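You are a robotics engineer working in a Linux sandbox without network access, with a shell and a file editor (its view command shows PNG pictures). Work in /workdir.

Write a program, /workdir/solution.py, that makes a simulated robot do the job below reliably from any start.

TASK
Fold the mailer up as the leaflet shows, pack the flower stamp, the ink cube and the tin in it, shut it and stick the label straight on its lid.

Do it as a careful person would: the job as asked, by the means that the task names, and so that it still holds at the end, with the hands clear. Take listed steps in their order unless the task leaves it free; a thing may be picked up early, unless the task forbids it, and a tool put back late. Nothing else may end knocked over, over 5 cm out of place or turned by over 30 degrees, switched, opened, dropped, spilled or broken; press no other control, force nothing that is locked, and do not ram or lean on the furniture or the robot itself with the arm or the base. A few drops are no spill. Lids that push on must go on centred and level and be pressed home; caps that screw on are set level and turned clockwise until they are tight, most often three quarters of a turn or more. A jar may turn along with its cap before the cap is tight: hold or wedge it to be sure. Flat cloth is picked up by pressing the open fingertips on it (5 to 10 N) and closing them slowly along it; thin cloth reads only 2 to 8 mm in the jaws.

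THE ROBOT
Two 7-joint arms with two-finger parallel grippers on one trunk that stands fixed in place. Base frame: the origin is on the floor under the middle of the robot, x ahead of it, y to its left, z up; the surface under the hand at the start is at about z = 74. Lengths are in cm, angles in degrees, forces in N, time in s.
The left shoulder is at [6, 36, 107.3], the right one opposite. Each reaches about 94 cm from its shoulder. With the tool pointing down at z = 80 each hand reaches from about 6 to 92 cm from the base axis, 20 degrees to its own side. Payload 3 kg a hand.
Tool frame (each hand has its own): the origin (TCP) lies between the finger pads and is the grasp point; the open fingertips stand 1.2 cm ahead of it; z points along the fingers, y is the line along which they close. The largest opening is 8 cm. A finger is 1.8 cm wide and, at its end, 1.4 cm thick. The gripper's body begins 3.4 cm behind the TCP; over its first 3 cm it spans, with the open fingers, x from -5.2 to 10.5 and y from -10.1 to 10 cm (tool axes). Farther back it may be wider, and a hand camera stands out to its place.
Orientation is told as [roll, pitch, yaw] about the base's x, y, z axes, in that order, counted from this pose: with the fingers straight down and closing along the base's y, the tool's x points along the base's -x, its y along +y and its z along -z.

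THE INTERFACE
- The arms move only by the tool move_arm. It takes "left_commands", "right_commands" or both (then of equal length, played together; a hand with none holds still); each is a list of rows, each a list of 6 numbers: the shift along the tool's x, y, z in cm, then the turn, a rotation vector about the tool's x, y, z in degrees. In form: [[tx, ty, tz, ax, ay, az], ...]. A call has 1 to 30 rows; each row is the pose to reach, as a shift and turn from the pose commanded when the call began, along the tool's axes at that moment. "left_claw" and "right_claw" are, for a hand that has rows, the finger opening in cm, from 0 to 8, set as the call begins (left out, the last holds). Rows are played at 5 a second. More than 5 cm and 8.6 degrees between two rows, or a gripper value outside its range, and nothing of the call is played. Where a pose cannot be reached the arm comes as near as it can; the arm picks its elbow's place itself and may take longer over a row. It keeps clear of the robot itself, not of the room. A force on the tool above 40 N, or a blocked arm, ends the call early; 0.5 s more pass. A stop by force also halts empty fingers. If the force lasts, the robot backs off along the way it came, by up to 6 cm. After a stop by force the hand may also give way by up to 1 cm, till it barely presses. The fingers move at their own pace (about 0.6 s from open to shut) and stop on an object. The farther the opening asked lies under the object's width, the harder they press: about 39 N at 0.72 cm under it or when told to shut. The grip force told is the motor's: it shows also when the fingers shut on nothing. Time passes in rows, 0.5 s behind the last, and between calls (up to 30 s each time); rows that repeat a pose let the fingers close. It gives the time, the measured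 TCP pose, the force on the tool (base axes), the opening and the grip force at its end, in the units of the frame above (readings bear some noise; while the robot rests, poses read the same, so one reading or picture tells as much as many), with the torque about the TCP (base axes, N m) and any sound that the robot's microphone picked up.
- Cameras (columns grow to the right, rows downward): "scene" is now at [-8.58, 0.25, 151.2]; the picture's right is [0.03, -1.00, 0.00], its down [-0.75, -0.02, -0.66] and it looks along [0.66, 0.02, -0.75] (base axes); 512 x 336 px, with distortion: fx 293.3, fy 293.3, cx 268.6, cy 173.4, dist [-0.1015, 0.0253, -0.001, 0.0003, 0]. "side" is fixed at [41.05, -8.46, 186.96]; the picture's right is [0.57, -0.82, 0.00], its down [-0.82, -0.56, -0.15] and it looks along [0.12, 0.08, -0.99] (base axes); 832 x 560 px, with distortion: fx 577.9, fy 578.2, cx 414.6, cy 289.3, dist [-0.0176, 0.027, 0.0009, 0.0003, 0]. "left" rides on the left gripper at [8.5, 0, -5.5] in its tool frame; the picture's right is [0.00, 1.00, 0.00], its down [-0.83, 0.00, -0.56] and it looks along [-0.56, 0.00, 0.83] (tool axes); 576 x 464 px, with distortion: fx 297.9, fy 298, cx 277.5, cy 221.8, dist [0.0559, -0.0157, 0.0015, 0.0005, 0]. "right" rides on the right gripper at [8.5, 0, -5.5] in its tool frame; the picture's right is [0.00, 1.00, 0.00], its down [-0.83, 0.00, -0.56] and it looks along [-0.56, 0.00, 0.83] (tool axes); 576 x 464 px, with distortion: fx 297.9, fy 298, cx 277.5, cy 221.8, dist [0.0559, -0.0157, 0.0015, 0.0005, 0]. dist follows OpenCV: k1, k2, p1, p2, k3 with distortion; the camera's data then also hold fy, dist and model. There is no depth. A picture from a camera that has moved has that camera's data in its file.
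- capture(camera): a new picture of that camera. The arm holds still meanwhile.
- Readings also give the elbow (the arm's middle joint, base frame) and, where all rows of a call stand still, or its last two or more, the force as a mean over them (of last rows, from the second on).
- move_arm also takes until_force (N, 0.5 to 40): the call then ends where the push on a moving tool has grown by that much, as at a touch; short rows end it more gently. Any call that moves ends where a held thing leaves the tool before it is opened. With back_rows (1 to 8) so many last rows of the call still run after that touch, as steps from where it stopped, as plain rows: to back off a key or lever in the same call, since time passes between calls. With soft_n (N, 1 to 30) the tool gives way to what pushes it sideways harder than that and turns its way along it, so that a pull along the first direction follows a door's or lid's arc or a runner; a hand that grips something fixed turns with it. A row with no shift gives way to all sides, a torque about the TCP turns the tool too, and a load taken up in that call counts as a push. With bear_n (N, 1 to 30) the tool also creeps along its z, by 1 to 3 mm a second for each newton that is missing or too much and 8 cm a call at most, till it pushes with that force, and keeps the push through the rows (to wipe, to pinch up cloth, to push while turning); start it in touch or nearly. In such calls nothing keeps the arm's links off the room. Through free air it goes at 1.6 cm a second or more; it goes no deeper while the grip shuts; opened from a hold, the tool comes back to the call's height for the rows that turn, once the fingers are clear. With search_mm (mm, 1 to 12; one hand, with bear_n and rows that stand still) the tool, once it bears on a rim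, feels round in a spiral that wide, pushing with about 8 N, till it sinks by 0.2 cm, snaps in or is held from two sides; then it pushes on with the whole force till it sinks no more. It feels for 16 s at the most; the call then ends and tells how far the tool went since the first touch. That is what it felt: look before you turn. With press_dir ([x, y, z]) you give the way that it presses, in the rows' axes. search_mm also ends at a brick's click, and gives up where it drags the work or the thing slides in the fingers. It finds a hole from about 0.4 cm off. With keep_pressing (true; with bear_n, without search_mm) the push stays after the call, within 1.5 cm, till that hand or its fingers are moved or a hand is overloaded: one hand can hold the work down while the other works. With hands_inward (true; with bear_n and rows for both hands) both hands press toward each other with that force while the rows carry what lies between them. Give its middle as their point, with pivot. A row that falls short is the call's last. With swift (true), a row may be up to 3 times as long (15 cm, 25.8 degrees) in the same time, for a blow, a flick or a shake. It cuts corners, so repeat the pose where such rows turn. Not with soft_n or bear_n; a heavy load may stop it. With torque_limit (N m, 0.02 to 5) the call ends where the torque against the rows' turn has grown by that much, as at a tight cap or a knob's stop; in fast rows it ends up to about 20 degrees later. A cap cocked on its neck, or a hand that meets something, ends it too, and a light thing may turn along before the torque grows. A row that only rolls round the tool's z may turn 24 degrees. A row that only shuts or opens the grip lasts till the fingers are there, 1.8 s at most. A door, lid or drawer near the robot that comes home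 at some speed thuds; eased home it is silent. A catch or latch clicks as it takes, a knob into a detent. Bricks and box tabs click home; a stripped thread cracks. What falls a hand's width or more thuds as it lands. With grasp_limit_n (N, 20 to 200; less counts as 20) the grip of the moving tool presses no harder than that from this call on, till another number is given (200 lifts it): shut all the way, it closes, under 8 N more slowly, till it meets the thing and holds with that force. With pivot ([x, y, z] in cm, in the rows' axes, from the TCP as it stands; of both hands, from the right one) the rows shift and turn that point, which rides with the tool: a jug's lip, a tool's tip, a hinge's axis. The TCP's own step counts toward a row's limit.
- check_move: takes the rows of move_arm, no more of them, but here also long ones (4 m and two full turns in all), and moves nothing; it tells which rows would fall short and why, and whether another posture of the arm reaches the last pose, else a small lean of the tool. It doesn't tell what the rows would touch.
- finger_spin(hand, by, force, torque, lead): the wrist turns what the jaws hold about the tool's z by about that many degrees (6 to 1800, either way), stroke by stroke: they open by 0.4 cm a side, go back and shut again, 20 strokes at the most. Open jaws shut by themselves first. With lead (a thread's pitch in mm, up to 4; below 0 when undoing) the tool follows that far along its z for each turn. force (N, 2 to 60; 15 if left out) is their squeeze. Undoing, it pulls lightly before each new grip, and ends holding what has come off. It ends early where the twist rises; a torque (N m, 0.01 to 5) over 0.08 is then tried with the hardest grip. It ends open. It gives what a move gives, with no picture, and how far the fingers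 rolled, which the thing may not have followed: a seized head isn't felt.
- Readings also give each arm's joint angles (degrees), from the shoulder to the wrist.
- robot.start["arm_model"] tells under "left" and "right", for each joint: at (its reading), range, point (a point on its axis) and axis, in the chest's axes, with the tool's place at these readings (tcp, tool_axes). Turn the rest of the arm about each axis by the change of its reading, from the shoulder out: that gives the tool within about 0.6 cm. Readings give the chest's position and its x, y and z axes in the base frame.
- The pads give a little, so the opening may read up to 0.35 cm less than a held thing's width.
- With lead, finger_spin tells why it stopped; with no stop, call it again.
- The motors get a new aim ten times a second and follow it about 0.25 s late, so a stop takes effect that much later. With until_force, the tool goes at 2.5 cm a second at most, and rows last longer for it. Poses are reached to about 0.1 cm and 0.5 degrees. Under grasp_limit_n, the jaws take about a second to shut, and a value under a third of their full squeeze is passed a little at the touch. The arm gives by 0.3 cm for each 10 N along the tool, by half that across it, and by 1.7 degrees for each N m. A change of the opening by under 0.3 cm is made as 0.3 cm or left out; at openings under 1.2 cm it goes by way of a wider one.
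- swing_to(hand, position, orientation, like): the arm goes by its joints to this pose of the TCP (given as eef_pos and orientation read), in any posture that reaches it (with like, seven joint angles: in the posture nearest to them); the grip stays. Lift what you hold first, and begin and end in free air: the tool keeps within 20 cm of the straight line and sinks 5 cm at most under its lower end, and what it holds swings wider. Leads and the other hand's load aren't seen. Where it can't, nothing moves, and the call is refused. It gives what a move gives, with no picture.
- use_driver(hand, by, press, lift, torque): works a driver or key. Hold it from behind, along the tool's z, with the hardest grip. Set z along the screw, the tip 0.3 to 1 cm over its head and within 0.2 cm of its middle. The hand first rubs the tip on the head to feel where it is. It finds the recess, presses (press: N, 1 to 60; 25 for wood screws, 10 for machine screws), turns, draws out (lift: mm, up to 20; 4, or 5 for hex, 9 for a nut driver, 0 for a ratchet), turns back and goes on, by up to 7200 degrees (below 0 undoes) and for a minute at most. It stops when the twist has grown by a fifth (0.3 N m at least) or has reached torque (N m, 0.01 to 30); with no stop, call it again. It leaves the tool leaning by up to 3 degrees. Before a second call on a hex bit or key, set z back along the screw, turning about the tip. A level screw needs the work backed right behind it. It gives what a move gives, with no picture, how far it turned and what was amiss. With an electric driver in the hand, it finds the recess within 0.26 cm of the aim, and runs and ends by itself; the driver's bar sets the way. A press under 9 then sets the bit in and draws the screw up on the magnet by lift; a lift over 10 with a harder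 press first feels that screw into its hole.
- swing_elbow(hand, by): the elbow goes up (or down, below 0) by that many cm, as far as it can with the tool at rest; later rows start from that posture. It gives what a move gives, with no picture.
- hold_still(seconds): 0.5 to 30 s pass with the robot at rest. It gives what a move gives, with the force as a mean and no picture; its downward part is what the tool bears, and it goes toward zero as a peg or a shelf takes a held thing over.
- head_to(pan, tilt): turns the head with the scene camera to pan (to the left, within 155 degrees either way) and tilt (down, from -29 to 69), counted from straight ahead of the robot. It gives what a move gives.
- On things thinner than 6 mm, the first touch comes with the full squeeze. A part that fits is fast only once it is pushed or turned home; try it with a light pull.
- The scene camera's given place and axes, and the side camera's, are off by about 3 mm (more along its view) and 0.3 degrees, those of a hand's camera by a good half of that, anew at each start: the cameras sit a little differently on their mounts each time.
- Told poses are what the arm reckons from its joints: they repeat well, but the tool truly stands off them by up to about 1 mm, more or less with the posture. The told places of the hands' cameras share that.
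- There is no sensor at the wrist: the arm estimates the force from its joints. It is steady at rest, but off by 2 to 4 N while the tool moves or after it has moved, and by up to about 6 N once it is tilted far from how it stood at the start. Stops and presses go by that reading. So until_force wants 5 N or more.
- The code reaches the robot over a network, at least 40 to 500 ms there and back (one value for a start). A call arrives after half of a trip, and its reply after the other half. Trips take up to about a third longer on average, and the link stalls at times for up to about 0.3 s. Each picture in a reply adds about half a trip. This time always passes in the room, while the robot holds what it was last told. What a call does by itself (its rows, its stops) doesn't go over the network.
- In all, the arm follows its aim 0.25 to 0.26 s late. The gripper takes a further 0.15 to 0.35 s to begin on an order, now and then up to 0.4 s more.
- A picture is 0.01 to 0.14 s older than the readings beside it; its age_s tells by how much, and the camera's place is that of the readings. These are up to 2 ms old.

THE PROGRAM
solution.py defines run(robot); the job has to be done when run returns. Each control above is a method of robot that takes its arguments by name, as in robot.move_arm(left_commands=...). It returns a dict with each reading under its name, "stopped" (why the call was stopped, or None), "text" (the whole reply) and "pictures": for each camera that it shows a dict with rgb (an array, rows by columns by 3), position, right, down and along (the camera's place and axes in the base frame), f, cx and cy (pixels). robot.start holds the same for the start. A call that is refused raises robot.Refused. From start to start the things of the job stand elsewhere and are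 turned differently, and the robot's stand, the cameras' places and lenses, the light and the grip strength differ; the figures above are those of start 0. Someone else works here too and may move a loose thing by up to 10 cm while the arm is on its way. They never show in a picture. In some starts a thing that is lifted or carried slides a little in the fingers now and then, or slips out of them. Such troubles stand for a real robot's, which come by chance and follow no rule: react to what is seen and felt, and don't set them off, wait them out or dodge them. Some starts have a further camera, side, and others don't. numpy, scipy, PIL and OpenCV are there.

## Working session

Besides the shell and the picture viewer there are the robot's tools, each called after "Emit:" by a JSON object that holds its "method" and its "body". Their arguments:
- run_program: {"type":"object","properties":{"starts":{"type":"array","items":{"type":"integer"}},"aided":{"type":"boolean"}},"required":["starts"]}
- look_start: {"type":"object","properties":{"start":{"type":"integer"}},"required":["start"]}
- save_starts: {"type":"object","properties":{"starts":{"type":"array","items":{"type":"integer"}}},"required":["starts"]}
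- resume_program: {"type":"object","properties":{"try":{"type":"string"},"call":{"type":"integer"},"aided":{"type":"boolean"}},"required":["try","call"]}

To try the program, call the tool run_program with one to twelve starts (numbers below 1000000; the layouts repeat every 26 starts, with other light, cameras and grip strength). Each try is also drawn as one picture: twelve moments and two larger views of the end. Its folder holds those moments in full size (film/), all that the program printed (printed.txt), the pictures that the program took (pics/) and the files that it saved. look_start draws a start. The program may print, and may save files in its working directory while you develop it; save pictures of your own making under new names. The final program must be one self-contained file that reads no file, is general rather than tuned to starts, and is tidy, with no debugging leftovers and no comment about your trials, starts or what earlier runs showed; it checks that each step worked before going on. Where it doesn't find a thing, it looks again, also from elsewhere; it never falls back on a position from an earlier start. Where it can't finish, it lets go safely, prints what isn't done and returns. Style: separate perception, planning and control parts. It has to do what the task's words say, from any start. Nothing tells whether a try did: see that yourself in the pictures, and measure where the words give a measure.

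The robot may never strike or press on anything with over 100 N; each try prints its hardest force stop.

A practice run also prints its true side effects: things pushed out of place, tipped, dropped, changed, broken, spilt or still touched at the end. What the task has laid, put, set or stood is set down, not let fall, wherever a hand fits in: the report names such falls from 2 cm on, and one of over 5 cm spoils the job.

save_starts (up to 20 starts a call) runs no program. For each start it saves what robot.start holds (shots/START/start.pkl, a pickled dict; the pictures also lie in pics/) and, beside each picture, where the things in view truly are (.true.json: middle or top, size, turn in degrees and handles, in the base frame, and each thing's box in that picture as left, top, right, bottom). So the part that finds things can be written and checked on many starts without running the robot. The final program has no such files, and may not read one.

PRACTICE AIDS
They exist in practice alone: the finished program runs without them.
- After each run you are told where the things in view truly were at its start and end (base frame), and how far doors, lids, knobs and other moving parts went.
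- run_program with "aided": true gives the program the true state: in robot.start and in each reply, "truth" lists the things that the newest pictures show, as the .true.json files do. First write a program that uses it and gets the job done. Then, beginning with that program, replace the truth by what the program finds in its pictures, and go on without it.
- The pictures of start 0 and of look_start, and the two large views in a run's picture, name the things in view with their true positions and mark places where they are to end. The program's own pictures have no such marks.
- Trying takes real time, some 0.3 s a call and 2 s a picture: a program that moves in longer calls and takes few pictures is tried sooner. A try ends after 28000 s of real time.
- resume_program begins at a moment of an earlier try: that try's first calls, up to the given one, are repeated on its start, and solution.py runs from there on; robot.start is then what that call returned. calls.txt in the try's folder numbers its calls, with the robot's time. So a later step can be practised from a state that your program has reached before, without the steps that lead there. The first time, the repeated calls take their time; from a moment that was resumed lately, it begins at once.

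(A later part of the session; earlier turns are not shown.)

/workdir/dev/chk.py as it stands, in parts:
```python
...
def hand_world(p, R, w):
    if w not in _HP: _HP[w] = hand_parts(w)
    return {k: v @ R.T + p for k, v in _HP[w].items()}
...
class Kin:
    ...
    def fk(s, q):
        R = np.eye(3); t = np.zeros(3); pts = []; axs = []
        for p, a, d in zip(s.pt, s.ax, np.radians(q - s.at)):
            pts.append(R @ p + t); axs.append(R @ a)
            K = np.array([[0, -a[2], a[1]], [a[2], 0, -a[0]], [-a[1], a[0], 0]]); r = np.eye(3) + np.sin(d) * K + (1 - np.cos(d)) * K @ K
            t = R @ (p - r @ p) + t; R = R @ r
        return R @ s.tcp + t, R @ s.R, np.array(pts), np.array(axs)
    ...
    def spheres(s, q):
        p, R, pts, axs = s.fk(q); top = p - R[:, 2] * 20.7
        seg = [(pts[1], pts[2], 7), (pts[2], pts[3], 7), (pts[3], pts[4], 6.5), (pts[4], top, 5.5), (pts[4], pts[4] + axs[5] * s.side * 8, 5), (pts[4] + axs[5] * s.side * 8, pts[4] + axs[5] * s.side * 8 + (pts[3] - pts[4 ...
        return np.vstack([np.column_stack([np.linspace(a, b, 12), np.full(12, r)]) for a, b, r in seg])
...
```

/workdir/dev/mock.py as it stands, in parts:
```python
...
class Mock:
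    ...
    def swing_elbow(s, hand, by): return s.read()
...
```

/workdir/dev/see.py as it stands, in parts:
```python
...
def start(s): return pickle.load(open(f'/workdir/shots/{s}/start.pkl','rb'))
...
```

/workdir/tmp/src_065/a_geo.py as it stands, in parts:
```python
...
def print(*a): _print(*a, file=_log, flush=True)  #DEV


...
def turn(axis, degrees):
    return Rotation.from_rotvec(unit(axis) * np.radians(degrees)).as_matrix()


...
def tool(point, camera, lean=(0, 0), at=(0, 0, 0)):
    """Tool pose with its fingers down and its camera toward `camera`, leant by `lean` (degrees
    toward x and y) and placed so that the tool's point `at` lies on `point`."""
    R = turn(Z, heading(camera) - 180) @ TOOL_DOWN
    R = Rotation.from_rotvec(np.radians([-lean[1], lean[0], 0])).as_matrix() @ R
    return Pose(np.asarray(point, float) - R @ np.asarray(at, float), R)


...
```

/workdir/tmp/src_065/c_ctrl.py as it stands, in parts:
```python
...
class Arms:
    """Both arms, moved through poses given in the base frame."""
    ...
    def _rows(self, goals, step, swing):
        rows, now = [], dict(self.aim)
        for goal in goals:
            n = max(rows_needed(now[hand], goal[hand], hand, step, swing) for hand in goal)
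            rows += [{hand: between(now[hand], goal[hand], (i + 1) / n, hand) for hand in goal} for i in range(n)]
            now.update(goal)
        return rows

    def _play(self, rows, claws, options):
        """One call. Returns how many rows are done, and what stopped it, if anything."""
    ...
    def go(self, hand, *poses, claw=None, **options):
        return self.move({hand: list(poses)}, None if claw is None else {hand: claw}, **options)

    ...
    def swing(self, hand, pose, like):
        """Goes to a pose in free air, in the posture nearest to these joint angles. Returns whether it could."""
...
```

```bash
cd /workdir && grep -n -A8 "def hold_flap" tmp/src_064/e_job.py tmp/src_062/e_job.py | cut -c1-220; ls dev; cat dev/runmock.py; cat dev/mock.py 2>/dev/null | head -150
```

```text
tmp/src_064/e_job.py:289:    def hold_flap(self, hand):
tmp/src_064/e_job.py-290-        """Holds the blank by the flat side flap on the hand's side."""
tmp/src_064/e_job.py-291-        s = SIDE[hand]
tmp/src_064/e_job.py-292-        hold = standing(tool((s * 18.5, -1.0, 0), s * X, (s * 12, 0), at=(FINGER, 0, TIP)), 5.5, CARD + 1)
tmp/src_064/e_job.py-293-        self.from_aside(hand, hold, hold.shifted(12 * Z), hold, claw=5.5)
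tmp/src_064/e_job.py-294-        self.arms.press_down(hand, HOLD)
tmp/src_064/e_job.py-295-
tmp/src_064/e_job.py-296-    def let_go(self, hand):
tmp/src_064/e_job.py-297-        self.arms.lift_off(hand)
--
tmp/src_062/e_job.py:289:    def hold_flap(self, hand):
tmp/src_062/e_job.py-290-        """Holds the blank by the flat side flap on the hand's side."""
tmp/src_062/e_job.py-291-        s = SIDE[hand]
tmp/src_062/e_job.py-292-        hold = standing(tool((s * 18.5, -1.0, 0), s * X, (s * 12, 0), at=(FINGER, 0, TIP)), 5.5, CARD + 1)
tmp/src_062/e_job.py-293-        self.from_aside(hand, hold, hold.shifted(12 * Z), hold, claw=5.5)
tmp/src_062/e_job.py-294-        self.arms.press_down(hand, HOLD)
tmp/src_062/e_job.py-295-
tmp/src_062/e_job.py-296-    def let_go(self, hand):
tmp/src_062/e_job.py-297-        self.arms.lift_off(hand)
cam.py
chk.py
e1.py
e2.py
e3.py
e4.py
e5.py
e6.py
grid.py
help.py
lab_ik.py
lab_ik2.py
labmock.py
layouts.py
lib0.py
mis.py
mock.py
model.py
pc.py
plan.py
plan2.py
q.py
runmock.py
see.py
show.py
stats.py
sweep.py
import sys, os; sys.path.insert(0, '/workdir/dev'); os.chdir('/workdir/tmp')
from mock import Mock
from multiprocessing import Pool
def one(n):
    g = {}; exec(open('/workdir/solution.py').read().replace("open('log.txt', 'w')", "__import__('sys').stdout"), g)
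    m = Mock(n); g['run'](m); return f"{n} ({m.T['mailer']['yaw']:.0f}) t={m.t:.0f} " + m.summary(float(os.environ.get('LIM', 2)))
if __name__ == '__main__':
    for r in Pool(2).imap(one, [int(a) for a in sys.argv[1:]] or range(26)): print(r)
"""kinematic stand-in for the robot: reach, arm against arm, hands against the room"""
import sys, os, numpy as np
sys.path.insert(0, '/workdir/dev')
from layouts import layout
from chk import Kin, hand_world, _S, cKDTree, Rot, poly_dist
import pickle
D = np.diag([-1., 1, -1])
def boxdist(P, t, top):
    a = np.radians(t['yaw']); q = (P[:, :2] - t['centre'][:2]) @ np.array([[np.cos(a), -np.sin(a)], [np.sin(a), np.cos(a)]])
    d = np.column_stack([np.abs(q) - np.array(t['size'][:2]) / 2, P[:, 2] - top])
    return np.linalg.norm(np.maximum(d, 0), axis=1) + np.minimum(d.max(1), 0)
class Mock:
    class Refused(Exception): pass
    def __init__(s, n):
        s.start = pickle.load(open(f'/workdir/shots/{n}/start.pkl', 'rb')); s.T = layout(n); s.t = 0; s.tag = ''; s.worst = {}; s.panels = None
        s.K = {h: Kin(s.start['arm_model'][h]) for h in ('left', 'right')}; s.q = {h: s.K[h].at.copy() for h in s.K}
        s.P = {h: (np.array(s.start[h + '_eef_pos']), Rot.from_euler('xyz', s.start[h + '_orientation'], degrees=True).as_matrix() @ D) for h in s.K}
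        s.w = {h: 8.0 for h in s.K}; s.cache = {}
    def note(s, what, v):
        k = (s.tag, what); s.worst[k] = min(s.worst.get(k, 1e9), v)
    def read(s, **kw):
        r = dict(t=round(s.t, 1), text='t:', stopped=None, pictures={}); r.update(kw)
        for h, (p, R) in s.P.items():
            r.update({h + '_eef_pos': p.tolist(), h + '_orientation': Rot.from_matrix(R @ D).as_euler('xyz', degrees=True).tolist(), h + '_gripper_width': max(s.w[h], 0.16), h + '_wrist_force': [0, 0, 0], h + '_torque': [0, 0, 0], h + '_finger_force': 25, h + '_joint angles': s.q[h].tolist()})
        return r
    def check(s, moved):
        for h in s.K:
            if h in moved or h not in s.cache:
                s.q[h], e = s.K[h].ik(*s.P[h], s.q[h], it=14)
                s.note(h[0] + '.reach', -e + 3 if e > 0.3 else 9); m = np.minimum(s.q[h] - s.K[h].rng[:, 0], s.K[h].rng[:, 1] - s.q[h]); s.note(f'{h[0]}.j{m.argmin() + 1}', m.min() / 2)
                parts = hand_world(*s.P[h], round(s.w[h] * 2) / 2); A = np.vstack([v[::3] for v in parts.values()]); S = s.K[h].spheres(s.q[h]); s.cache[h] = (A, S, cKDTree(A))
                B = np.vstack([v for k, v in parts.items() if k != 'finger']); s.note(h[0] + '.table', B[:, 2].min() - 74 + 1); s.note(h[0] + '.tip', (parts['finger'][:, 2].min() - 74) * 10 + 3)
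                for n, top in (('label feeder', 81.6), ('project board', 76.7)):
                    if n in s.T: s.note(h[0] + '.' + n.split()[1], min(boxdist(A, s.T[n], top).min(), (boxdist(S[:, :3], s.T[n], top) - S[:, 3]).min()))
        j = getattr(s, 'job', None)
        if j and j.box is not None and os.environ.get('PANELS') and 'left outer' in j.angles:
            key = (j.box.p.tobytes(), repr(j.angles))
            if s.panels is None or s.panels[0] != key:
                pts = []
                for o in s.outlines(j.box, j.angles):
                    for a, b in zip(o, np.roll(o, -1, 0)): pts += [np.linspace(a + (b - a) * t, o.mean(0), 14) for t in np.linspace(0, 1, int(np.linalg.norm(b - a) / 0.5) + 2)]
                s.panels = (key, cKDTree(np.vstack(pts)))
            for h in moved:
                parts = hand_world(*s.P[h], round(s.w[h] * 2) / 2); S = s.cache[h][1]
                s.note(h[0] + '.CARD', min(s.panels[1].query(np.vstack([v for k, v in parts.items() if k != 'finger']), distance_upper_bound=2)[0].min(), (s.panels[1].query(S[:, :3])[0] - S[:, 3]).min() + 1))
        (A, S, TA), (B, U, TB) = s.cache['left'], s.cache['right']
        s.note('arms', min((np.linalg.norm(S[:, None, :3] - U[None, :, :3], axis=2) - S[:, None, 3] - U[None, :, 3]).min(), (TA.query(U[:, :3])[0] - U[:, 3]).min(), (TB.query(S[:, :3])[0] - S[:, 3]).min()))
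        s.note('hands', TA.query(B, distance_upper_bound=4)[0].min() + 1)
    def move_arm(s, until_force=None, **kw):
        rows = {h: kw[h + '_commands'] for h in s.K if h + '_commands' in kw}; P0 = dict(s.P)
        for h in rows: s.w[h] = kw.get(h + '_claw', s.w[h])
        for n in ('tin', 'ink cube', 'flower stamp'):
            for h in rows:
                if kw.get(h + '_claw') == 0 and np.linalg.norm(s.P[h][0] - s.T[n]['centre']) < 1.6: s.w[h] = s.T[n]['size'][0]
        if kw.get('bear_n') == 9 and 'left' in rows:
            d = P0['left'][1] @ np.array(rows['left'][-1][:3])
            for n in ('project board', 'tin', 'ink cube', 'flower stamp'): s.T[n]['centre'] = list(np.add(s.T[n]['centre'], d))
        for k in range(len(next(iter(rows.values())))):
            for h in rows:
                r = np.array(rows[h][k]); p, R = P0[h]; new = (p + R @ r[:3], R @ Rot.from_rotvec(r[3:], degrees=True).as_matrix())
                assert np.linalg.norm(new[0] - s.P[h][0]) <= 5 and np.degrees(Rot.from_matrix(new[1].T @ s.P[h][1]).magnitude()) <= 8.6, (s.tag, 'row too long')
                s.P[h] = new; low = hand_world(*new, round(s.w[h] * 2) / 2)['finger'][:, 2].min()
                if until_force and low < 74.05:
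                    s.P[h] = (new[0] + [0, 0, 74.05 - low], new[1]); s.check(rows); s.t += 1
                    return s.read(stopped='touch', text='t: as was asked')
            s.t += 0.2; s.check(rows)
        s.t += 0.7
        return s.read(stopped='touch', text='t: as was asked') if until_force and until_force < 9 else s.read()
    def swing_to(s, hand, position, orientation, like):
        s.P[hand] = (np.array(position), Rot.from_euler('xyz', orientation, degrees=True).as_matrix() @ D); q = np.array(like, float)
        s.K[hand].home = q; s.q[hand], e = s.K[hand].ik(*s.P[hand], q); s.t += 4; s.check([hand])
        return s.read()
    def swing_elbow(s, hand, by): return s.read()
    def hold_still(s, seconds): s.t += seconds + 0.2; return s.read()
    def summary(s, lim=2.0):
        return '; '.join(f'{t}:{w} {v:.1f}' for (t, w), v in s.worst.items() if v < lim and 'tip' not in w and not ('board' in w and (t in ('hover', 'gripped', '') or 'board slid' in t)) and not ('feeder' in w and t in ('swung', 'at label') and v > 0.5))
```

```bash
cd /workdir && grep -E ">>" runs/065_start68/log.txt runs/065_start65/log.txt runs/065_start71/log.txt runs/065_start26/log.txt -h | cut -c1-200
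```

```text
   >> 27.5 c17 ['stopped in row 6 (left hand):  40 N ; ']
   >> 203.9 c90 ['stopped in row 4 (right hand):  40 N ; ']
   >> 268.1 c111 ['left hand out of reach, approached as far as the arm can: row 17 (row 17: the arm would meet the other arm; short by 0.7 cm and 1.0 degrees)']
   >> 288.1 c122 ['stopped in row 12 (left hand):  40 N ; ']
   >> 376.5 c165 ['stopped in row 3 (left hand):  42 N ; ']
   >> 379.9 c167 ['stopped in row 6 (left hand):  43 N ; ']
   >> 383.9 c170 ['stopped in row 1 (left hand):  40 N ; ']
   >> 388.0 c173 ['stopped in row 1 (left hand):  43 N ; ']
   >> 390.5 c175 ['stopped in row 1 (left hand):  44 N ; ']
   >> 393.0 c177 ['stopped in row 1 (right hand):  40 N ; ']
   >> 395.6 c179 ['stopped in row 3 (left hand): the held thing left the tool; ']
   >> 424.1 c194 ['stopped in row 1 (left hand):  42 N ; ']
   >> 426.6 c196 ['stopped in row 1 (left hand):  44 N ; ']
   >> 429.1 c198 ['stopped in row 1 (left hand):  44 N ; ']
   >> 456.8 c213 ['stopped in row 1 (right hand):  40 N ; ']
   >> 462.9 c218 ['stopped in row 1 (left hand):  41 N ; ']
   >> 485.5 c230 ['stopped in row 6 (left hand): the held thing left the tool; ']
   >> 508.7 c238 ['heard: click, click']
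   >> 659.3 c304 ['heard: click, click']
   >> 27.9 c15 ['stopped in row 14 (left hand):  40 N ; ']
   >> 359.9 c154 ['stopped in row 1 (left hand): the held thing left the tool; ']
   >> 361.7 c156 ['stopped in row 3 (left hand): the held thing left the tool; ']
   >> 376.8 c163 ['heard: click, click']
   >> 464.3 c200 ['stopped in row 3 (right hand):  40 N ; ']
   >> 468.6 c203 ['stopped in row 4 (right hand):  40 N ; ']
   >> 535.3 c235 ['heard: click, click']
   >> 765.6 c348 ['stopped in row 16 (left hand):  40 N ; ']
   >> 768.6 c350 ['stopped in row 5 (left hand):  49 N ; ']
   >> 771.5 c352 ['stopped in row 5 (left hand):  48 N ; ']
   >> 28.0 c17 ['stopped in row 5 (left hand):  40 N ; ']
   >> 31.2 c19 ['stopped in row 6 (left hand):  40 N ; ']
   >> 292.9 c126 ['the left forearm leant on something, up to 28 N', 'stopped in row 22 (right hand): the arm was blocked (hand on something outside); ']
   >> 294.4 c127 ['the right forearm leant on something, up to 10 N']
   >> 295.4 c128 ['the left forearm leant on something, up to 26 N', 'stopped in row 1 (right hand): the arm was blocked (forearm on the other arm); ']
   >> 296.9 c129 ['the left forearm leant on something, up to 9 N']
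   >> 311.9 c133 ['stopped in row 20 (left hand):  40 N ; ']
   >> 314.5 c135 ['stopped in row 2 (left hand):  42 N ; ']
   >> 316.9 c137 ['stopped in row 1 (left hand):  40 N ; ']
   >> 372.4 c162 ['left hand out of reach, approached as far as the arm can: row 17 (row 17: the arm would meet the other arm; short by 0.8 cm and 1.0 degrees)']
   >> 375.0 c164 ['left hand out of reach, approached as far as the arm can: row 1 (row 1: the arm would meet the other arm; short by 2.5 cm and 0.0 degrees)']
   >> 213.9 c89 ['the left forearm leant on something, up to 25 N', 'stopped in row 22 (right hand):  40 N ; ']
   >> 214.9 c90 ['stopped in row 2 (left hand): the arm was blocked (hand on something outside); ']
   >> 217.1 c92 ['the right forearm leant on something, up to 14 N']
   >> 226.2 c94 ['the left forearm leant on something, up to 14 N']
   >> 261.4 c105 ['left hand out of reach, approached as far as the arm can: row 2 (row 2: the arm would meet the other arm; short by 1.0 cm and 0.0 degrees)']
   >> 262.3 c106 ['left hand out of reach, approached as far as the arm can: row 1 (row 1: the arm would meet the other arm; short by 3.0 cm and 0.0 degrees)']
```

```bash
cd /workdir && cat dev/chk.py | head -90; grep -h "would meet\|leant" runs/0[3-6]*/log.txt | cut -c1-150 | wc -l; grep -l "would meet\|leant" runs/0[3-6]*/log.txt | tr '\n' ' '
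```

```text
"""offline checker: hand / arm geometry against the mailer"""
import itertools, pickle, os
import numpy as np, cv2
from scipy.spatial.transform import Rotation as Rot
from scipy.spatial import cKDTree
def _boxpts(x, y, z, d=0.4):
    g = [np.linspace(a, b, max(2, int(abs(b - a) / d) + 2)) for a, b in (x, y, z)]
    P = np.array(np.meshgrid(*g, indexing='ij')).reshape(3, -1).T
    on = np.zeros(len(P), bool)
    for k, (a, b) in enumerate((x, y, z)): on |= (P[:, k] == a) | (P[:, k] == b)
    return P[on]
def hand_parts(w):
    F = []
    for s in (1, -1):
        p = _boxpts((-.9, .9), (0, 1), (-3.4, 1.2), 0.2); p[:, 1] *= np.interp(p[:, 2], [-3.4, -2.2, -0.3, 1.2], [2.6, 2.6, 1.5, 1.4]); p[:, 0] *= np.interp(p[:, 2], [-3.4, -0.3, 1.2], [1.17, 1.0, 1.0]); p[:, 1] = s * (p[:, 1] + w / 2); F.append(p)
    B = _boxpts((-1, 1), (-10.1, 10.1), (-10.5, -3.4), 0.2); B[:, 0] *= np.interp(abs(B[:, 1]), [0, 3, 10.1], [3.15, 3.1, 2.1]) * np.interp(B[:, 2], [-7, -3.4], [1, 0.7])
    C = _boxpts((-1.1, 1.1), (-1.8, 1.8), (-1.1, 1.1)) @ Rot.from_euler('y', -34, degrees=True).as_matrix().T + [9.3, 0, -6.7]
    C = np.vstack([C, np.linspace([3, 0, -9.6], [8.5, 0, -7.3], 10)])
    a = np.linspace(0, 6.28, 40); FL = np.array([[4.5 * np.cos(t), 4.5 * np.sin(t), z] for t in a for z in np.arange(-26, -10.5, 0.7)])
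    return dict(finger=np.vstack(F), body=B[::3], block=_boxpts((-5.2, -3), (-2.2, 2.2), (-7.9, -3.8)), cam=C, flange=FL, plug=_boxpts((-1, 1), (-10, -4), (-12.6, -10.5)))
_HP = {}
def hand_world(p, R, w):
    if w not in _HP: _HP[w] = hand_parts(w)
    return {k: v @ R.T + p for k, v in _HP[w].items()}
def poly_dist(P, poly):
    o = poly[0]; n = np.cross(poly[1] - o, poly[-1] - o); n /= np.linalg.norm(n); u = (poly[1] - o) / np.linalg.norm(poly[1] - o); v = np.cross(n, u)
    q = np.column_stack([(P - o) @ u, (P - o) @ v]); h = (P - o) @ n; V = np.column_stack([(poly - o) @ u, (poly - o) @ v])
    d = np.full(len(P), 1e9); inside = np.zeros(len(P), bool)
    for a, b in zip(V, np.roll(V, -1, 0)):
        t = np.clip((q - a) @ (b - a) / ((b - a) @ (b - a)), 0, 1); d = np.minimum(d, np.linalg.norm(q - a - t[:, None] * (b - a), axis=1))
        with np.errstate(all='ignore'): inside ^= ((a[1] > q[:, 1]) != (b[1] > q[:, 1])) & (q[:, 0] < (b[0] - a[0]) * (q[:, 1] - a[1]) / (b[1] - a[1]) + a[0])
    d[inside] = 0
    return np.hypot(d, h).min() - 0.075
class Kin:
    def __init__(s, m):
        s.at = np.array(m['at']); s.rng = np.array(m['range']); s.pt = np.array(m['point']) + [0, 0, 107.3]; s.ax = np.array(m['axis']); s.ax /= np.linalg.norm(s.ax, axis=1)[:, None]
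        s.side = -np.sign(s.pt[0][1]) * np.sign(s.ax[5][1]); s.tcp = np.array(m['tcp']) + [0, 0, 107.3]; s.R = np.array(m['tool_axes']).T
    def fk(s, q):
        R = np.eye(3); t = np.zeros(3); pts = []; axs = []
        for p, a, d in zip(s.pt, s.ax, np.radians(q - s.at)):
            pts.append(R @ p + t); axs.append(R @ a)
            K = np.array([[0, -a[2], a[1]], [a[2], 0, -a[0]], [-a[1], a[0], 0]]); r = np.eye(3) + np.sin(d) * K + (1 - np.cos(d)) * K @ K
            t = R @ (p - r @ p) + t; R = R @ r
        return R @ s.tcp + t, R @ s.R, np.array(pts), np.array(axs)
    def ik(s, p, R, q, it=60):
        q = np.array(q, float); mid = getattr(s, 'home', np.array([0, 0, 0, 110, 0, 70, -45.])); wt = np.array([.3, .3, 1, .3, .5, .5, .05])
        for i in range(it):
            p0, R0_, pts, axs = s.fk(q)
            e = np.r_[p - p0, 30 * Rot.from_matrix(R @ R0_.T).as_rotvec()]
            J = np.vstack([np.cross(axs, p0 - pts).T, 30 * axs.T]); Ji = J.T @ np.linalg.inv(J @ J.T + 2 * np.eye(6))
            n = np.linalg.norm(e); dq = Ji @ (e * min(1, 8 / (n + 1e-9)))
            if i < it - 8: dq += (np.eye(7) - Ji @ J) @ (np.radians(mid - q) * wt * 0.3)
            q = np.clip(q + np.degrees(dq), s.rng[:, 0], s.rng[:, 1])
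        return q, n
    def spheres(s, q):
        p, R, pts, axs = s.fk(q); top = p - R[:, 2] * 20.7
        seg = [(pts[1], pts[2], 7), (pts[2], pts[3], 7), (pts[3], pts[4], 6.5), (pts[4], top, 5.5), (pts[4], pts[4] + axs[5] * s.side * 8, 5), (pts[4] + axs[5] * s.side * 8, pts[4] + axs[5] * s.side * 8 + (pts[3] - pts[4]) * 0.4, 3.5)]
        return np.vstack([np.column_stack([np.linspace(a, b, 12), np.full(12, r)]) for a, b, r in seg])
_S = pickle.load(open('/workdir/shots/4/start.pkl', 'rb'))
KIN = {h: Kin(_S['arm_model'][h]) for h in ('left', 'right')}
MA = np.array([[0, 1., 0], [-1, 0, 0], [0, 0, 1]])
def report(tag, hands, polys, centres=((40, 0), (56, -8)), lim=1.0, Q={}):
    """hands: {side: (p, R, w)} in the mailer frame"""
    out = []; H = {h: hand_world(*v) for h, v in hands.items()}
    for h, parts in H.items():
        for k, P in parts.items():
            if P[:, 2].min() < lim: out.append(f'{h[0]}.{k}|table {P[:, 2].min():.2f}')
            for n, poly in polys.items():
                d = poly_dist(P, poly)
                if d < lim and not (k == 'finger' and d > 0.4): out.append(f'{h[0]}.{k}|{n} {d:.2f}')
    A = {h: np.vstack(list(p.values())) for h, p in H.items()}
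    if len(A) == 2: out.append(f"hands {cKDTree(A['left']).query(A['right'])[0].min():.1f}")
    for c in centres:
        c = np.array([*c, 74.]); S = {}; txt = []
        for h, (p, R, w) in hands.items():
            key = (h, tuple(c)); q, e = KIN[h].ik(c + MA @ p, MA @ R, Q.get(key, KIN[h].at)); 
            if e < 0.3: Q[key] = q
            m = np.minimum(q - KIN[h].rng[:, 0], KIN[h].rng[:, 1] - q)
            if e > 0.3 or m.min() < 8: txt.append(f'{h[0]}:err{e:.1f} j{m.argmin() + 1}={q[m.argmin()]:.0f}')
            sp = KIN[h].spheres(q); sp[:, :3] = (sp[:, :3] - c) @ MA; S[h] = sp
            for n in ('lid', 'tuck', 'Lw', 'Rw'):
                if n in polys:
                    d = min(poly_dist(x[None, :3], polys[n]) - x[3] for x in sp[24:])
                    if d < 2: txt.append(f'{h[0]}arm|{n} {d:.1f}')
        if len(S) == 2:
            d = (np.linalg.norm(S['left'][:, None, :3] - S['right'][None, :, :3], axis=2) - S['left'][:, None, 3] - S['right'][None, :, 3]).min()
            for a, b in (('left', 'right'), ('right', 'left')): d = min(d, (cKDTree(A[a]).query(S[b][:, :3])[0] - S[b][:, 3]).min())
            txt.append(f'arms {d:.1f}')
        out.append('[' + ' '.join(txt) + ']')
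    print(tag, ' '.join(out))
17
runs/059_start0/log.txt runs/065_start26/log.txt runs/065_start27/log.txt runs/065_start30/log.txt runs/065_start68/log.txt runs/065_start71/log.txt 
```

View /workdir/runs/065_start27/film.png

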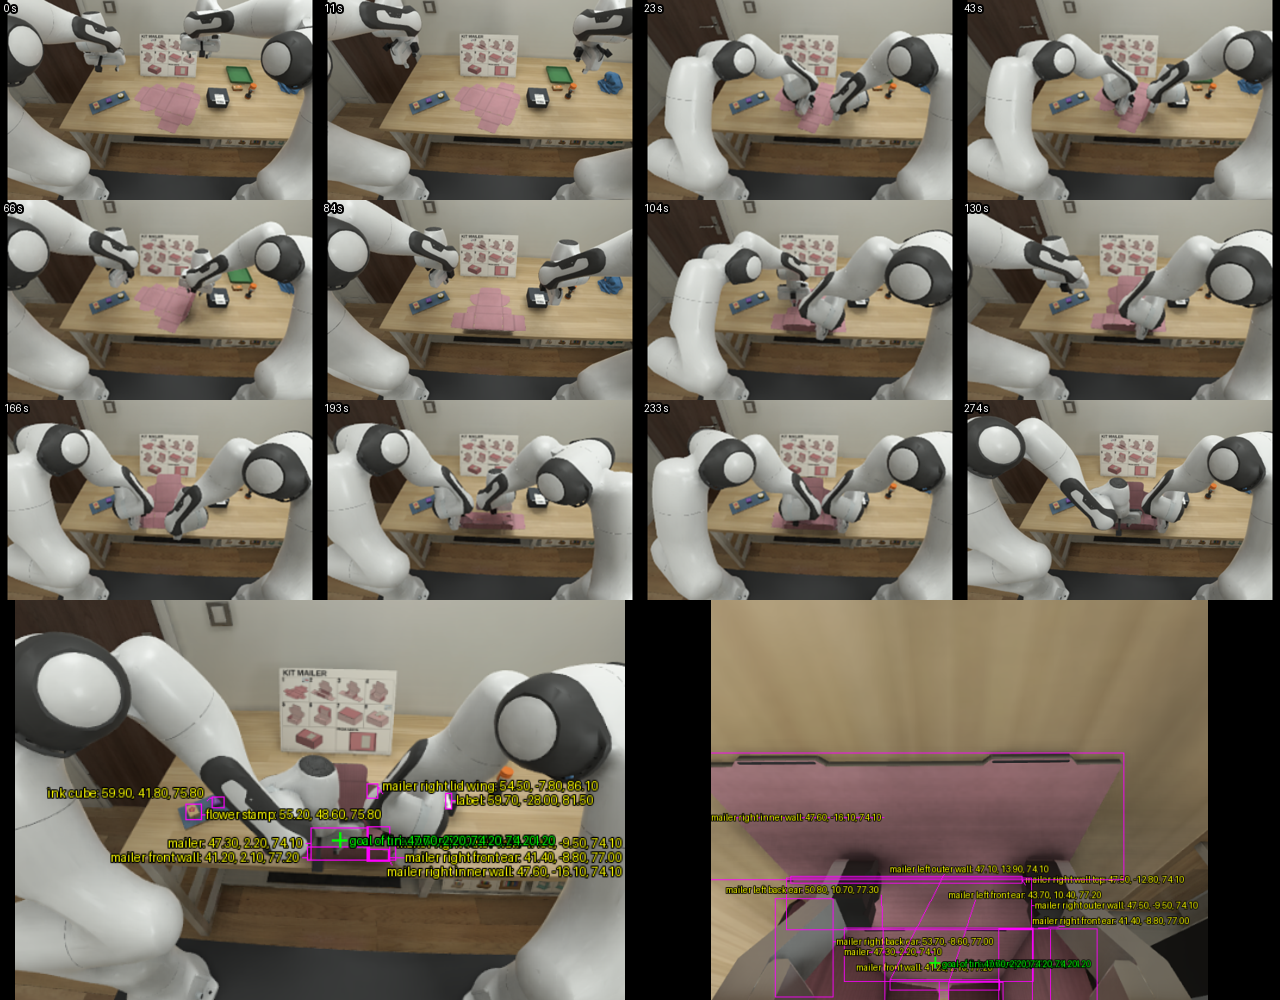

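```bash
cd /workdir && cat > dev/arms.py <<'EOF'
import sys, pickle, numpy as np
sys.path.insert(0, '/workdir/dev')
from chk import *
np.set_printoptions(precision=1, suppress=True, linewidth=200)
NAMES = ['upper', 'elbow', 'fore', 'wrist', 'bulge', 'bar']
def gap(K, ql, qr, wl=5, wr=5):
    S = {h: K[h].spheres(np.array(q, float)) for h, q in (('left', ql), ('right', qr))}
    d = np.linalg.norm(S['left'][:, None, :3] - S['right'][None, :, :3], axis=2) - S['left'][:, None, 3] - S['right'][None, :, 3]
    i, j = np.unravel_index(d.argmin(), d.shape); out = [(round(d.min(), 1), 'l.' + NAMES[i // 12], 'r.' + NAMES[j // 12])]
    for a, b, q, w in (('left', 'right', ql, wl), ('right', 'left', qr, wr)):
        p, R, *_ = K[a].fk(np.array(q, float))
        for k, P in hand_world(p, R, w).items():
            e = cKDTree(P).query(S[b][:, :3])[0] - S[b][:, 3]; out.append((round(e.min(), 1), a[0] + '.' + k, b[0] + '.' + NAMES[e.argmin() // 12]))
    return sorted(out)[:3]
if __name__ == '__main__':
    for n, ql, qr in [(0, [13, 17, 32, 139, -20, 27, 63], [18, 24, 5, 144, 53, 10, -119]), (1, [-11, 19, 47, 145, -35, 24, 68], [21, 26, 10, 141, 45, 8, -104]),
        (4, [51, 25, -4, 116, -11, 51, 57], [20, 23, -4, 145, 59, 15, -133]), (16, [-78, -40, 118, 142, 85, 46, -30], [26, 25, 21, 146, 69, -2, -103]),
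        (19, [19, 21, 25, 125, -32, 47, 51], [53, 21, -19, 152, 101, 14, -136])]:
        st = pickle.load(open(f'/workdir/shots/{n}/start.pkl', 'rb')); K = {h: Kin(st['arm_model'][h]) for h in ('left', 'right')}
        print(n, gap(K, ql, qr))
        for h, q in (('left', ql), ('right', qr)):
            p, R, pts, axs = K[h].fk(np.array(q, float)); print('  ', h, 'tcp', p, 'top', p - R[:, 2] * 20.7, 'wrist', pts[4], 'elbow', pts[3], 'bulge', axs[5] * K[h].side)
    print(K['left'].rng, K['left'].pt, K['left'].ax, K['left'].at)
EOF
python3 dev/arms.py
```

```text
0 [(np.float64(0.9), 'l.plug', 'r.bulge'), (np.float64(1.1), 'l.body', 'r.bulge'), (np.float64(5.9), 'l.flange', 'r.bulge')]
   left tcp [39.3 -0.2 84.6] top [ 39.1   0.  105.3] wrist [ 34.9   7.7 105.1] elbow [ 20.5  28.2 135.5] bulge [-0.9 -0.5 -0. ]
   right tcp [ 47.8 -21.8  76.1] top [ 47.2 -26.   96.4] wrist [ 39.5 -21.7  97. ] elbow [ 25.1 -29.  132.8] bulge [0.5 0.8 0.2]
1 [(np.float64(0.4), 'l.plug', 'r.bulge'), (np.float64(1.5), 'l.body', 'r.bulge'), (np.float64(5.4), 'l.flange', 'r.bulge')]
   left tcp [40.1  5.8 83.2] top [ 39.7   6.2 103.9] wrist [ 36.2  14.3 103.7] elbow [ 22.5  33.1 135.3] bulge [-0.9 -0.4 -0. ]
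   right tcp [ 47.6 -14.   76.3] top [ 47.  -18.5  96.5] wrist [ 38.5 -16.3  96.8] elbow [ 25.2 -27.1 132.1] bulge [0.2 0.9 0.2]
4 [(np.float64(0.1), 'l.plug', 'r.bulge'), (np.float64(1.9), 'l.body', 'r.bulge'), (np.float64(3.1), 'l.wrist', 'r.bulge')]
   left tcp [45.8 -3.3 86. ] top [ 45.8  -8.8 105.9] wrist [ 40.8  -1.8 107.9] elbow [ 19.5  20.2 132.5] bulge [-0.8 -0.6 -0.1]
   right tcp [ 47.5 -27.5  76. ] top [ 47.3 -31.8  96.2] wrist [ 40.6 -26.1  97.4] elbow [ 24.9 -29.7 133.2] bulge [0.7 0.7 0.2]
16 [(np.float64(0.3), 'l.bulge', 'r.bulge'), (np.float64(6.8), 'l.body', 'r.bulge'), (np.float64(6.8), 'l.plug', 'r.bulge')]
   left tcp [42.  10.5 79.1] top [43.1 15.5 99.2] wrist [ 35.4  11.4 100.6] elbow [  8.3  11.7 129. ] bulge [ 0.5 -0.9  0.2]
   right tcp [38.8 -9.  76.3] top [ 37.7 -13.5  96.5] wrist [29.7 -9.9 96.8] elbow [ 23.  -24.4 132.7] bulge [0.4 0.9 0.2]
19 [(np.float64(0.4), 'l.plug', 'r.bulge'), (np.float64(2.0), 'l.body', 'r.bulge'), (np.float64(3.9), 'l.wrist', 'r.bulge')]
   left tcp [46.3  1.4 86.4] top [ 44.4  -3.8 106.4] wrist [ 41.    4.1 108.1] elbow [ 22.2  26.7 134.1] bulge [-0.9 -0.4 -0.2]
   right tcp [ 38.4 -22.   75.9] top [ 36.8 -26.2  96. ] wrist [ 32.9 -18.5  97.4] elbow [ 19.3 -22.8 134. ] bulge [0.9 0.4 0.2]
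[[-164.  164.]
 [ -99.   99.]
 [-164.  164.]
 [   6.  174.]
 [-164.  164.]
 [ -33.  179.]
 [-209.  119.]] [[  6.   36.  107.3]
 [  6.   36.  107.3]
 [ -3.8  36.1 137.3]
 [  4.   35.4 139.9]
 [ 37.9  32.9 120.2]
 [ 37.9  32.9 120.2]
 [ 46.7  32.3 109.5]] [[ 0.   0.  -1. ]
 [ 0.   1.   0. ]
 [ 0.3 -0.  -1. ]
 [ 0.1  1.   0. ]
 [-0.7  0.   0.7]
 [ 0.1  1.   0. ]
 [ 0.  -0.   1. ]] [  0.8 -18.1   4.4 150.2   1.7  47.9   3.7]
```

```bash
cd /workdir && ls runs/065_start35 | head -20; sed -n 20,26p runs/065_start35/calls.txt | cut -c1-300; grep -E " q=|elbow|swung|off " runs/065_start35/log.txt | sed -E 's/:.*\| / /; s/ F=.* q=/ /' | cut -c1-150
```

```text
calls.txt
film
film.png
log.txt
pics
printed.txt
solution.py
states.txt
v01_scene.pkl
v02_left.pkl
v03_right.pkl
v04_scene.pkl
v05_scene.pkl
v06_scene.pkl
v07_scene.pkl
v08_scene.pkl
v09_scene.pkl
v10_scene.pkl
v11_scene.pkl
v12_scene.pkl
20 32.3 s move_arm
21 35.0 s move_arm
22 35.1 s capture
23 35.3 s capture
24 40.6 s move_arm
25 43.4 s move_arm
26 47.1 s move_arm
29 board slid [0.  3.8 0. ] l p=[-25.16  16.41   2.14] [ -4  21   1 151  -4   7  15]
58 edge beyond -0.05 floor 0.06 r p=[  5.05 -12.95   1.27] [ 44  24   3 146  -8   9  30]
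63 64 r p=[ 5.26 -9.6   6.64] [ 30  18  15 147   1   8  17]
65 behind r p=[  5.06 -13.36   2.08] [ 44  22   4 147  -9   9  31]
72 front over r p=[ 5.25 -5.82  5.57] [ 13  26  29 143   2   0   9]
90 pinched r p=[ 4.98 -5.9   5.67] [ 27  21  17 139 -17  20 -57]
97 placed r p=[ 4.98 -5.89  4.82] [ 32  20  10 143 -14  16 -33]
111 pinched r p=[ 4.96 -5.83  5.7 ] [  34   18   17  145   65    6 -104]
114 placed r p=[ 5.02 -5.84  4.79] [  32   21   18  143   66    5 -107]
134 over r p=[ 4.92 13.21 14.79] [ 25  36  -1  93  31  77 -75]
174 deep front r p=[ 4.1  -7.22  4.13] [ 31  23  14 145  15   5 -62]
190 B88 r p=[2.89 7.87 5.39] [  26   58    5   69   16   95 -156]
199 deep back r p=[2.96 2.43 4.25] [  41   30   -1  122    8   30 -149]
224 at back ear l p=[-13.91   4.56   3.15] [  18   25    7  136   88   19 -152]
237 deep back ear l p=[-2.27  2.03  4.08] [  12   41   35  114  123  -21 -109]
240 back ear back l p=[-10.23  -0.27   4.09] [ -39   62   70  133   98  -23 -155]
244 at front ear l p=[-10.22  -6.55   4.08] [ 16  30  30 131 131 -19 -51]
256 deep front ear l p=[-2.13 -2.83  4.32] [ -1  50  49 110 137 -32 -98]
258 front ear back l p=[-7.5  -1.89  4.21] [  2  40  41 118 135 -27 -85]
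```

```bash
cd /workdir && cat src/a_geo.py | sed -n 1,132p; cat > tmp/exp1.py <<'EOF'
def run(robot):
    arms = Arms(robot); rec = []
    def log(tag, hand):
        rec.append((tag, hand, arms.aim[hand].p.copy(), arms.aim[hand].R.copy(), np.array(arms.reading[hand + '_joint angles']), arms.reading[hand + '_elbow']))
    def slow(hand, pose, tag):
        for row in arms._rows([{hand: pose}], 2.5, 7):
            arms._play([row], {}, {}); log(tag, hand)
    def fast(hand, poses, tag):
        rows = arms._rows([{hand: p} for p in poses], 2.5, 7)
        for k in range(0, len(rows), 30):
            arms._play(rows[k:k + 30], {}, {})
            for row in rows[k:k + 30][:-1]: rec.append((tag, hand, row[hand].p, row[hand].R, None, None))
            log(tag, hand)
    arms.go('right', tool((50, -55, 110), -Y))
    h = 'left'; log('start', h)
    r = robot.check_move(left_commands=[[0, 0, 5, 0, 0, 0], [0, 0, 10, 0, 10, 0]]); print(r['text'], [k for k in r])
    A = tool((46, 12, 86), -X); B = tool((46, 12, 86), turn(Z, 80) @ -X, (0, 30)); C = tool((44, 4, 86), turn(Z, -40) @ -X, (-8, 15))
    slow(h, A, 'a')
    for k in range(3): arms._play([{h: A}] * 5, {}, {}); log('still', h)
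    slow(h, B, 'b'); slow(h, C, 'c'); slow(h, A, 'd')
    fast(h, [B], 'fb'); fast(h, [C], 'fc'); fast(h, [A], 'fd')
    for by in (-6, -6):
        arms.reading = robot.swing_elbow(hand=h, by=by); log('elbow', h)
    for k in range(3): arms._play([{h: A}] * 5, {}, {}); log('still', h)
    slow(h, B, 'b'); slow(h, C, 'c'); slow(h, A, 'd')
    for k in range(2): fast(h, [B], 'fb'); fast(h, [C], 'fc'); fast(h, [A], 'fd')
    arms.swing(h, A, (60, 50, -50, 140, -70, 45, 60)); log('swing', h)
    for k in range(3): fast(h, [B], 'fb'); fast(h, [C], 'fc'); fast(h, [A], 'fd')
    pickle.dump((robot.start['arm_model'], rec), open('rec.pkl', 'wb'))
    for r in rec:
        if r[4] is not None: print(r[0], r[4], r[5])
EOF
cat src/a_geo.py src/b_blank.py src/bb_see.py src/bc_plan.py src/bd_poses.py src/c_ctrl.py tmp/exp1.py > solution.py
```

```text
import re
from collections import namedtuple
from contextlib import suppress

import numpy as np
import cv2
from scipy.spatial.transform import Rotation
import pickle, traceback  #DEV
np.set_printoptions(precision=2, suppress=True, linewidth=200)  #DEV
_log = open('log.txt', 'w'); _print = print  #DEV
def print(*a): _print(*a, file=_log, flush=True)  #DEV


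class Trouble(Exception):
    """A step could not be done."""


# ---------------------------------------------------------------------------
# Geometry
# ---------------------------------------------------------------------------

X, Y, Z = np.eye(3)
TOOL_DOWN = np.diag([-1.0, 1.0, -1.0])
OUTWARD = {'left': 1.0, 'right': -1.0}      # along the base's y
OTHER = {'left': 'right', 'right': 'left'}
SHOULDER = {'left': np.array([6.0, 36.0]), 'right': np.array([6.0, -36.0])}
TIP = 1.2                   # from the TCP to the fingertips
PALM = 3.4                  # from the TCP back to the gripper's body
FINGER = 0.9                # half a finger's width
THICK = 1.4                 # a finger's thickness at its end


def vec(*v):
    return np.array(v, float)


def unit(v):
    return np.asarray(v, float) / np.linalg.norm(v)


def turn(axis, degrees):
    return Rotation.from_rotvec(unit(axis) * np.radians(degrees)).as_matrix()


def heading(v):
    return np.degrees(np.arctan2(v[1], v[0]))


def wrapped(degrees, middle=0.0, period=360.0):
    return (degrees - middle + period / 2) % period - period / 2 + middle


def steps(a, b, most):
    """Evenly spaced values after a, up to b."""
    return np.linspace(a, b, int(np.ceil(abs(b - a) / most)) + 1)[1:]


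class Pose:
    def __init__(self, p=(0, 0, 0), R=None):
        self.p = np.array(p, float)
        self.R = np.eye(3) if R is None else R

    def __matmul__(self, other):
        if isinstance(other, Pose):
            return Pose(self.p + self.R @ other.p, self.R @ other.R)
        return np.asarray(other, float) @ self.R.T + self.p

    def inverse(self):
        return Pose(-self.R.T @ self.p, self.R.T)

    def shifted(self, v):
        return Pose(self.p + v, self.R)

    def backed(self, distance):
        return self.shifted(-distance * self.R[:, 2])

    def turned(self, point, axis, degrees):
        G = turn(axis, degrees)
        return Pose(point + G @ (self.p - point), G @ self.R)

    def near(self, other, distance, degrees):
        return np.linalg.norm(self.p - other.p) < distance and abs(wrapped(self.yaw - other.yaw)) < degrees

    @property
    def yaw(self):
        return heading(self.R[:, 0])


def flat_pose(x, y, z, yaw):
    return Pose((x, y, z), turn(Z, yaw))


def tool(point, camera, lean=(0, 0), at=(0, 0, 0)):
    """Tool pose with its fingers down and its camera toward `camera`, leant by `lean` (degrees
    toward x and y) and placed so that the tool's point `at` lies on `point`."""
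    R = turn(Z, heading(camera) - 180) @ TOOL_DOWN
    R = Rotation.from_rotvec(np.radians([-lean[1], lean[0], 0])).as_matrix() @ R
    return Pose(np.asarray(point, float) - R @ np.asarray(at, float), R)


def standing(pose, opening, height):
    """The pose, raised or lowered till the lowest corner of its fingertips is at that height."""
    corners = [(x, y, TIP) for x in (-FINGER, FINGER) for y in (-opening / 2 - THICK, opening / 2 + THICK)]
    return pose.shifted((height - (pose @ corners)[:, 2].min()) * Z)


def lean_and_yaw(R, hand):
    """Splits a tool's turn into a lean (rotation vector) and a yaw within that wrist's range."""
    axis = np.cross(-Z, R[:, 2])
    size = np.linalg.norm(axis)
    lean = axis / max(size, 1e-9) * np.arctan2(size, -R[2, 2])
    upright = Rotation.from_rotvec(-lean).as_matrix() @ R @ TOOL_DOWN
    return lean, wrapped(heading(upright[:, 0]), -90 * OUTWARD[hand])


def turn_between(a, b, hand):
    """Lean and yaw at a, and their changes on the way to b."""
    (lean_a, yaw_a), (lean_b, yaw_b) = lean_and_yaw(a.R, hand), lean_and_yaw(b.R, hand)
    short_way = wrapped(yaw_b - yaw_a)
    return lean_a, yaw_a, lean_b - lean_a, short_way if abs(short_way) < 20 else yaw_b - yaw_a


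def between(a, b, share, hand):
    lean, yaw, more_lean, more_yaw = turn_between(a, b, hand)
    R = Rotation.from_rotvec(lean + more_lean * share).as_matrix() @ turn(Z, yaw + more_yaw * share) @ TOOL_DOWN
    return Pose(a.p + (b.p - a.p) * share, R)


def rows_needed(a, b, hand, step, swing):
    _, _, more_lean, more_yaw = turn_between(a, b, hand)
    angle = 1.05 * np.hypot(np.degrees(np.linalg.norm(more_lean)), more_yaw)
    return max(1, int(np.ceil(max(np.linalg.norm(b.p - a.p) / step, angle / swing) - 1e-6)))
```

Emit:
{"method": "run_program", "body": {"starts": [0]}}

```text
start 0: the program ran to its end; ended at 190 s after 119 calls; force stops 0; side effects: none; picture: runs/066_start0/film.png
truly, at the start (base frame, cm): mailer middle [57.5, -1.6, 74.1], turned -125.0 degrees; flower stamp middle [47.2, 45.4, 75.8], turned 29.0 degrees; mailer inside top [57.8, -1.8, 74.2], turned -125.0 degrees; ink cube middle [50.6, 37.9, 75.8], turned 19.0 degrees; tin middle [54.1, 30.3, 75.7], turned 25.0 degrees; label middle [63.3, -33.8, 81.5], turned -69.0 degrees; mailer right outer wall middle [50.8, -11.2, 74.1], turned to -0.0 degrees (shut 90.0, open 0.0); mailer right back ear middle [58.5, -15.6, 74.1], turned to 0.0 degrees (shut 90.0, open 0.0); mailer right wall top middle [48.9, -13.9, 74.1], turned to 0.0 degrees (shut 90.0, open 0.0); mailer right inner wall middle [47.1, -16.6, 74.1], turned to 0.0 degrees (shut 90.0, open 0.0); mailer back wall middle [64.9, -6.7, 74.1], turned to -0.0 degrees (shut 90.0, open 0.0); mailer right front ear middle [44.0, -5.6, 74.1], turned to -0.0 degrees (shut 90.0, open 0.0); mailer right lid wing middle [66.5, -20.1, 74.1], turned to 0.0 degrees (shut 90.0, open 0.0); project board middle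 [50.6, 37.9, 74.4], turned 25.0 degrees; mailer front wall middle [50.2, 3.5, 74.1], turned to 0.0 degrees (shut 90.0, open 0.0); mailer lid middle [72.1, -11.7, 74.1], turned to 0.0 degrees (shut 90.0, open 0.0)
truly, at the end (base frame, cm): mailer middle [57.5, -1.6, 74.1], turned -125.0 degrees; flower stamp middle [47.2, 45.4, 75.8], turned 29.0 degrees; mailer inside top [57.8, -1.8, 74.2], turned -125.0 degrees; ink cube middle [50.6, 37.9, 75.8], turned 19.0 degrees; tin middle [54.1, 30.3, 75.7], turned 25.0 degrees; label middle [63.3, -33.8, 81.5], turned -69.0 degrees; mailer front wall middle [50.2, 3.5, 74.1], turned to 0.0 degrees (shut 90.0, open 0.0); mailer left front ear middle [56.5, 12.4, 74.1], turned to -0.0 degrees (shut 90.0, open 0.0); mailer right front ear middle [44.0, -5.6, 74.1], turned to -0.0 degrees (shut 90.0, open 0.0); mailer left outer wall middle [64.2, 8.0, 74.1], turned to -0.0 degrees (shut 90.0, open 0.0); mailer left wall top middle [66.1, 10.8, 74.1], turned to 0.0 degrees (shut 90.0, open 0.0); mailer left inner wall middle [67.9, 13.5, 74.1], turned to 0.0 degrees (shut 90.0, open 0.0); mailer right outer wall middle [50.8, -11.2, 74.1], turned to -0.0 degrees (shut 90.0, open 0.0); project board middle [50.6, 37.9, 74.4], turned 25.0 degrees; mailer right wall top middle [48.9, -13.9, 74.1], turned to 0.0 degrees (shut 90.0, open 0.0); mailer back wall middle [64.9, -6.7, 74.1], turned to -0.0 degrees (shut 90.0, open 0.0)
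truly, parts that move: mailer right outer wall turns from 90 (shut) to 0 (open) degrees: -0 at the start, -0 to -0 on the way, -0 at the end; mailer right back ear turns from 90 (shut) to 0 (open) degrees: 0 at the start, 0 to 0 on the way, 0 at the end; mailer right wall top turns from 90 (shut) to 0 (open) degrees: 0 at the start, 0 to 0 on the way, 0 at the end; mailer right inner wall turns from 90 (shut) to 0 (open) degrees: 0 at the start, 0 to 0 on the way, 0 at the end; mailer back wall turns from 90 (shut) to 0 (open) degrees: -0 at the start, -0 to -0 on the way, -0 at the end; mailer right front ear turns from 90 (shut) to 0 (open) degrees: -0 at the start, -0 to -0 on the way, -0 at the end; mailer right lid wing turns from 90 (shut) to 0 (open) degrees: 0 at the start, 0 to 0 on the way, 0 at the end; mailer front wall turns from 90 (shut) to 0 (open) degrees: 0 at the start, 0 to 0 on the way, 0 at the end
```

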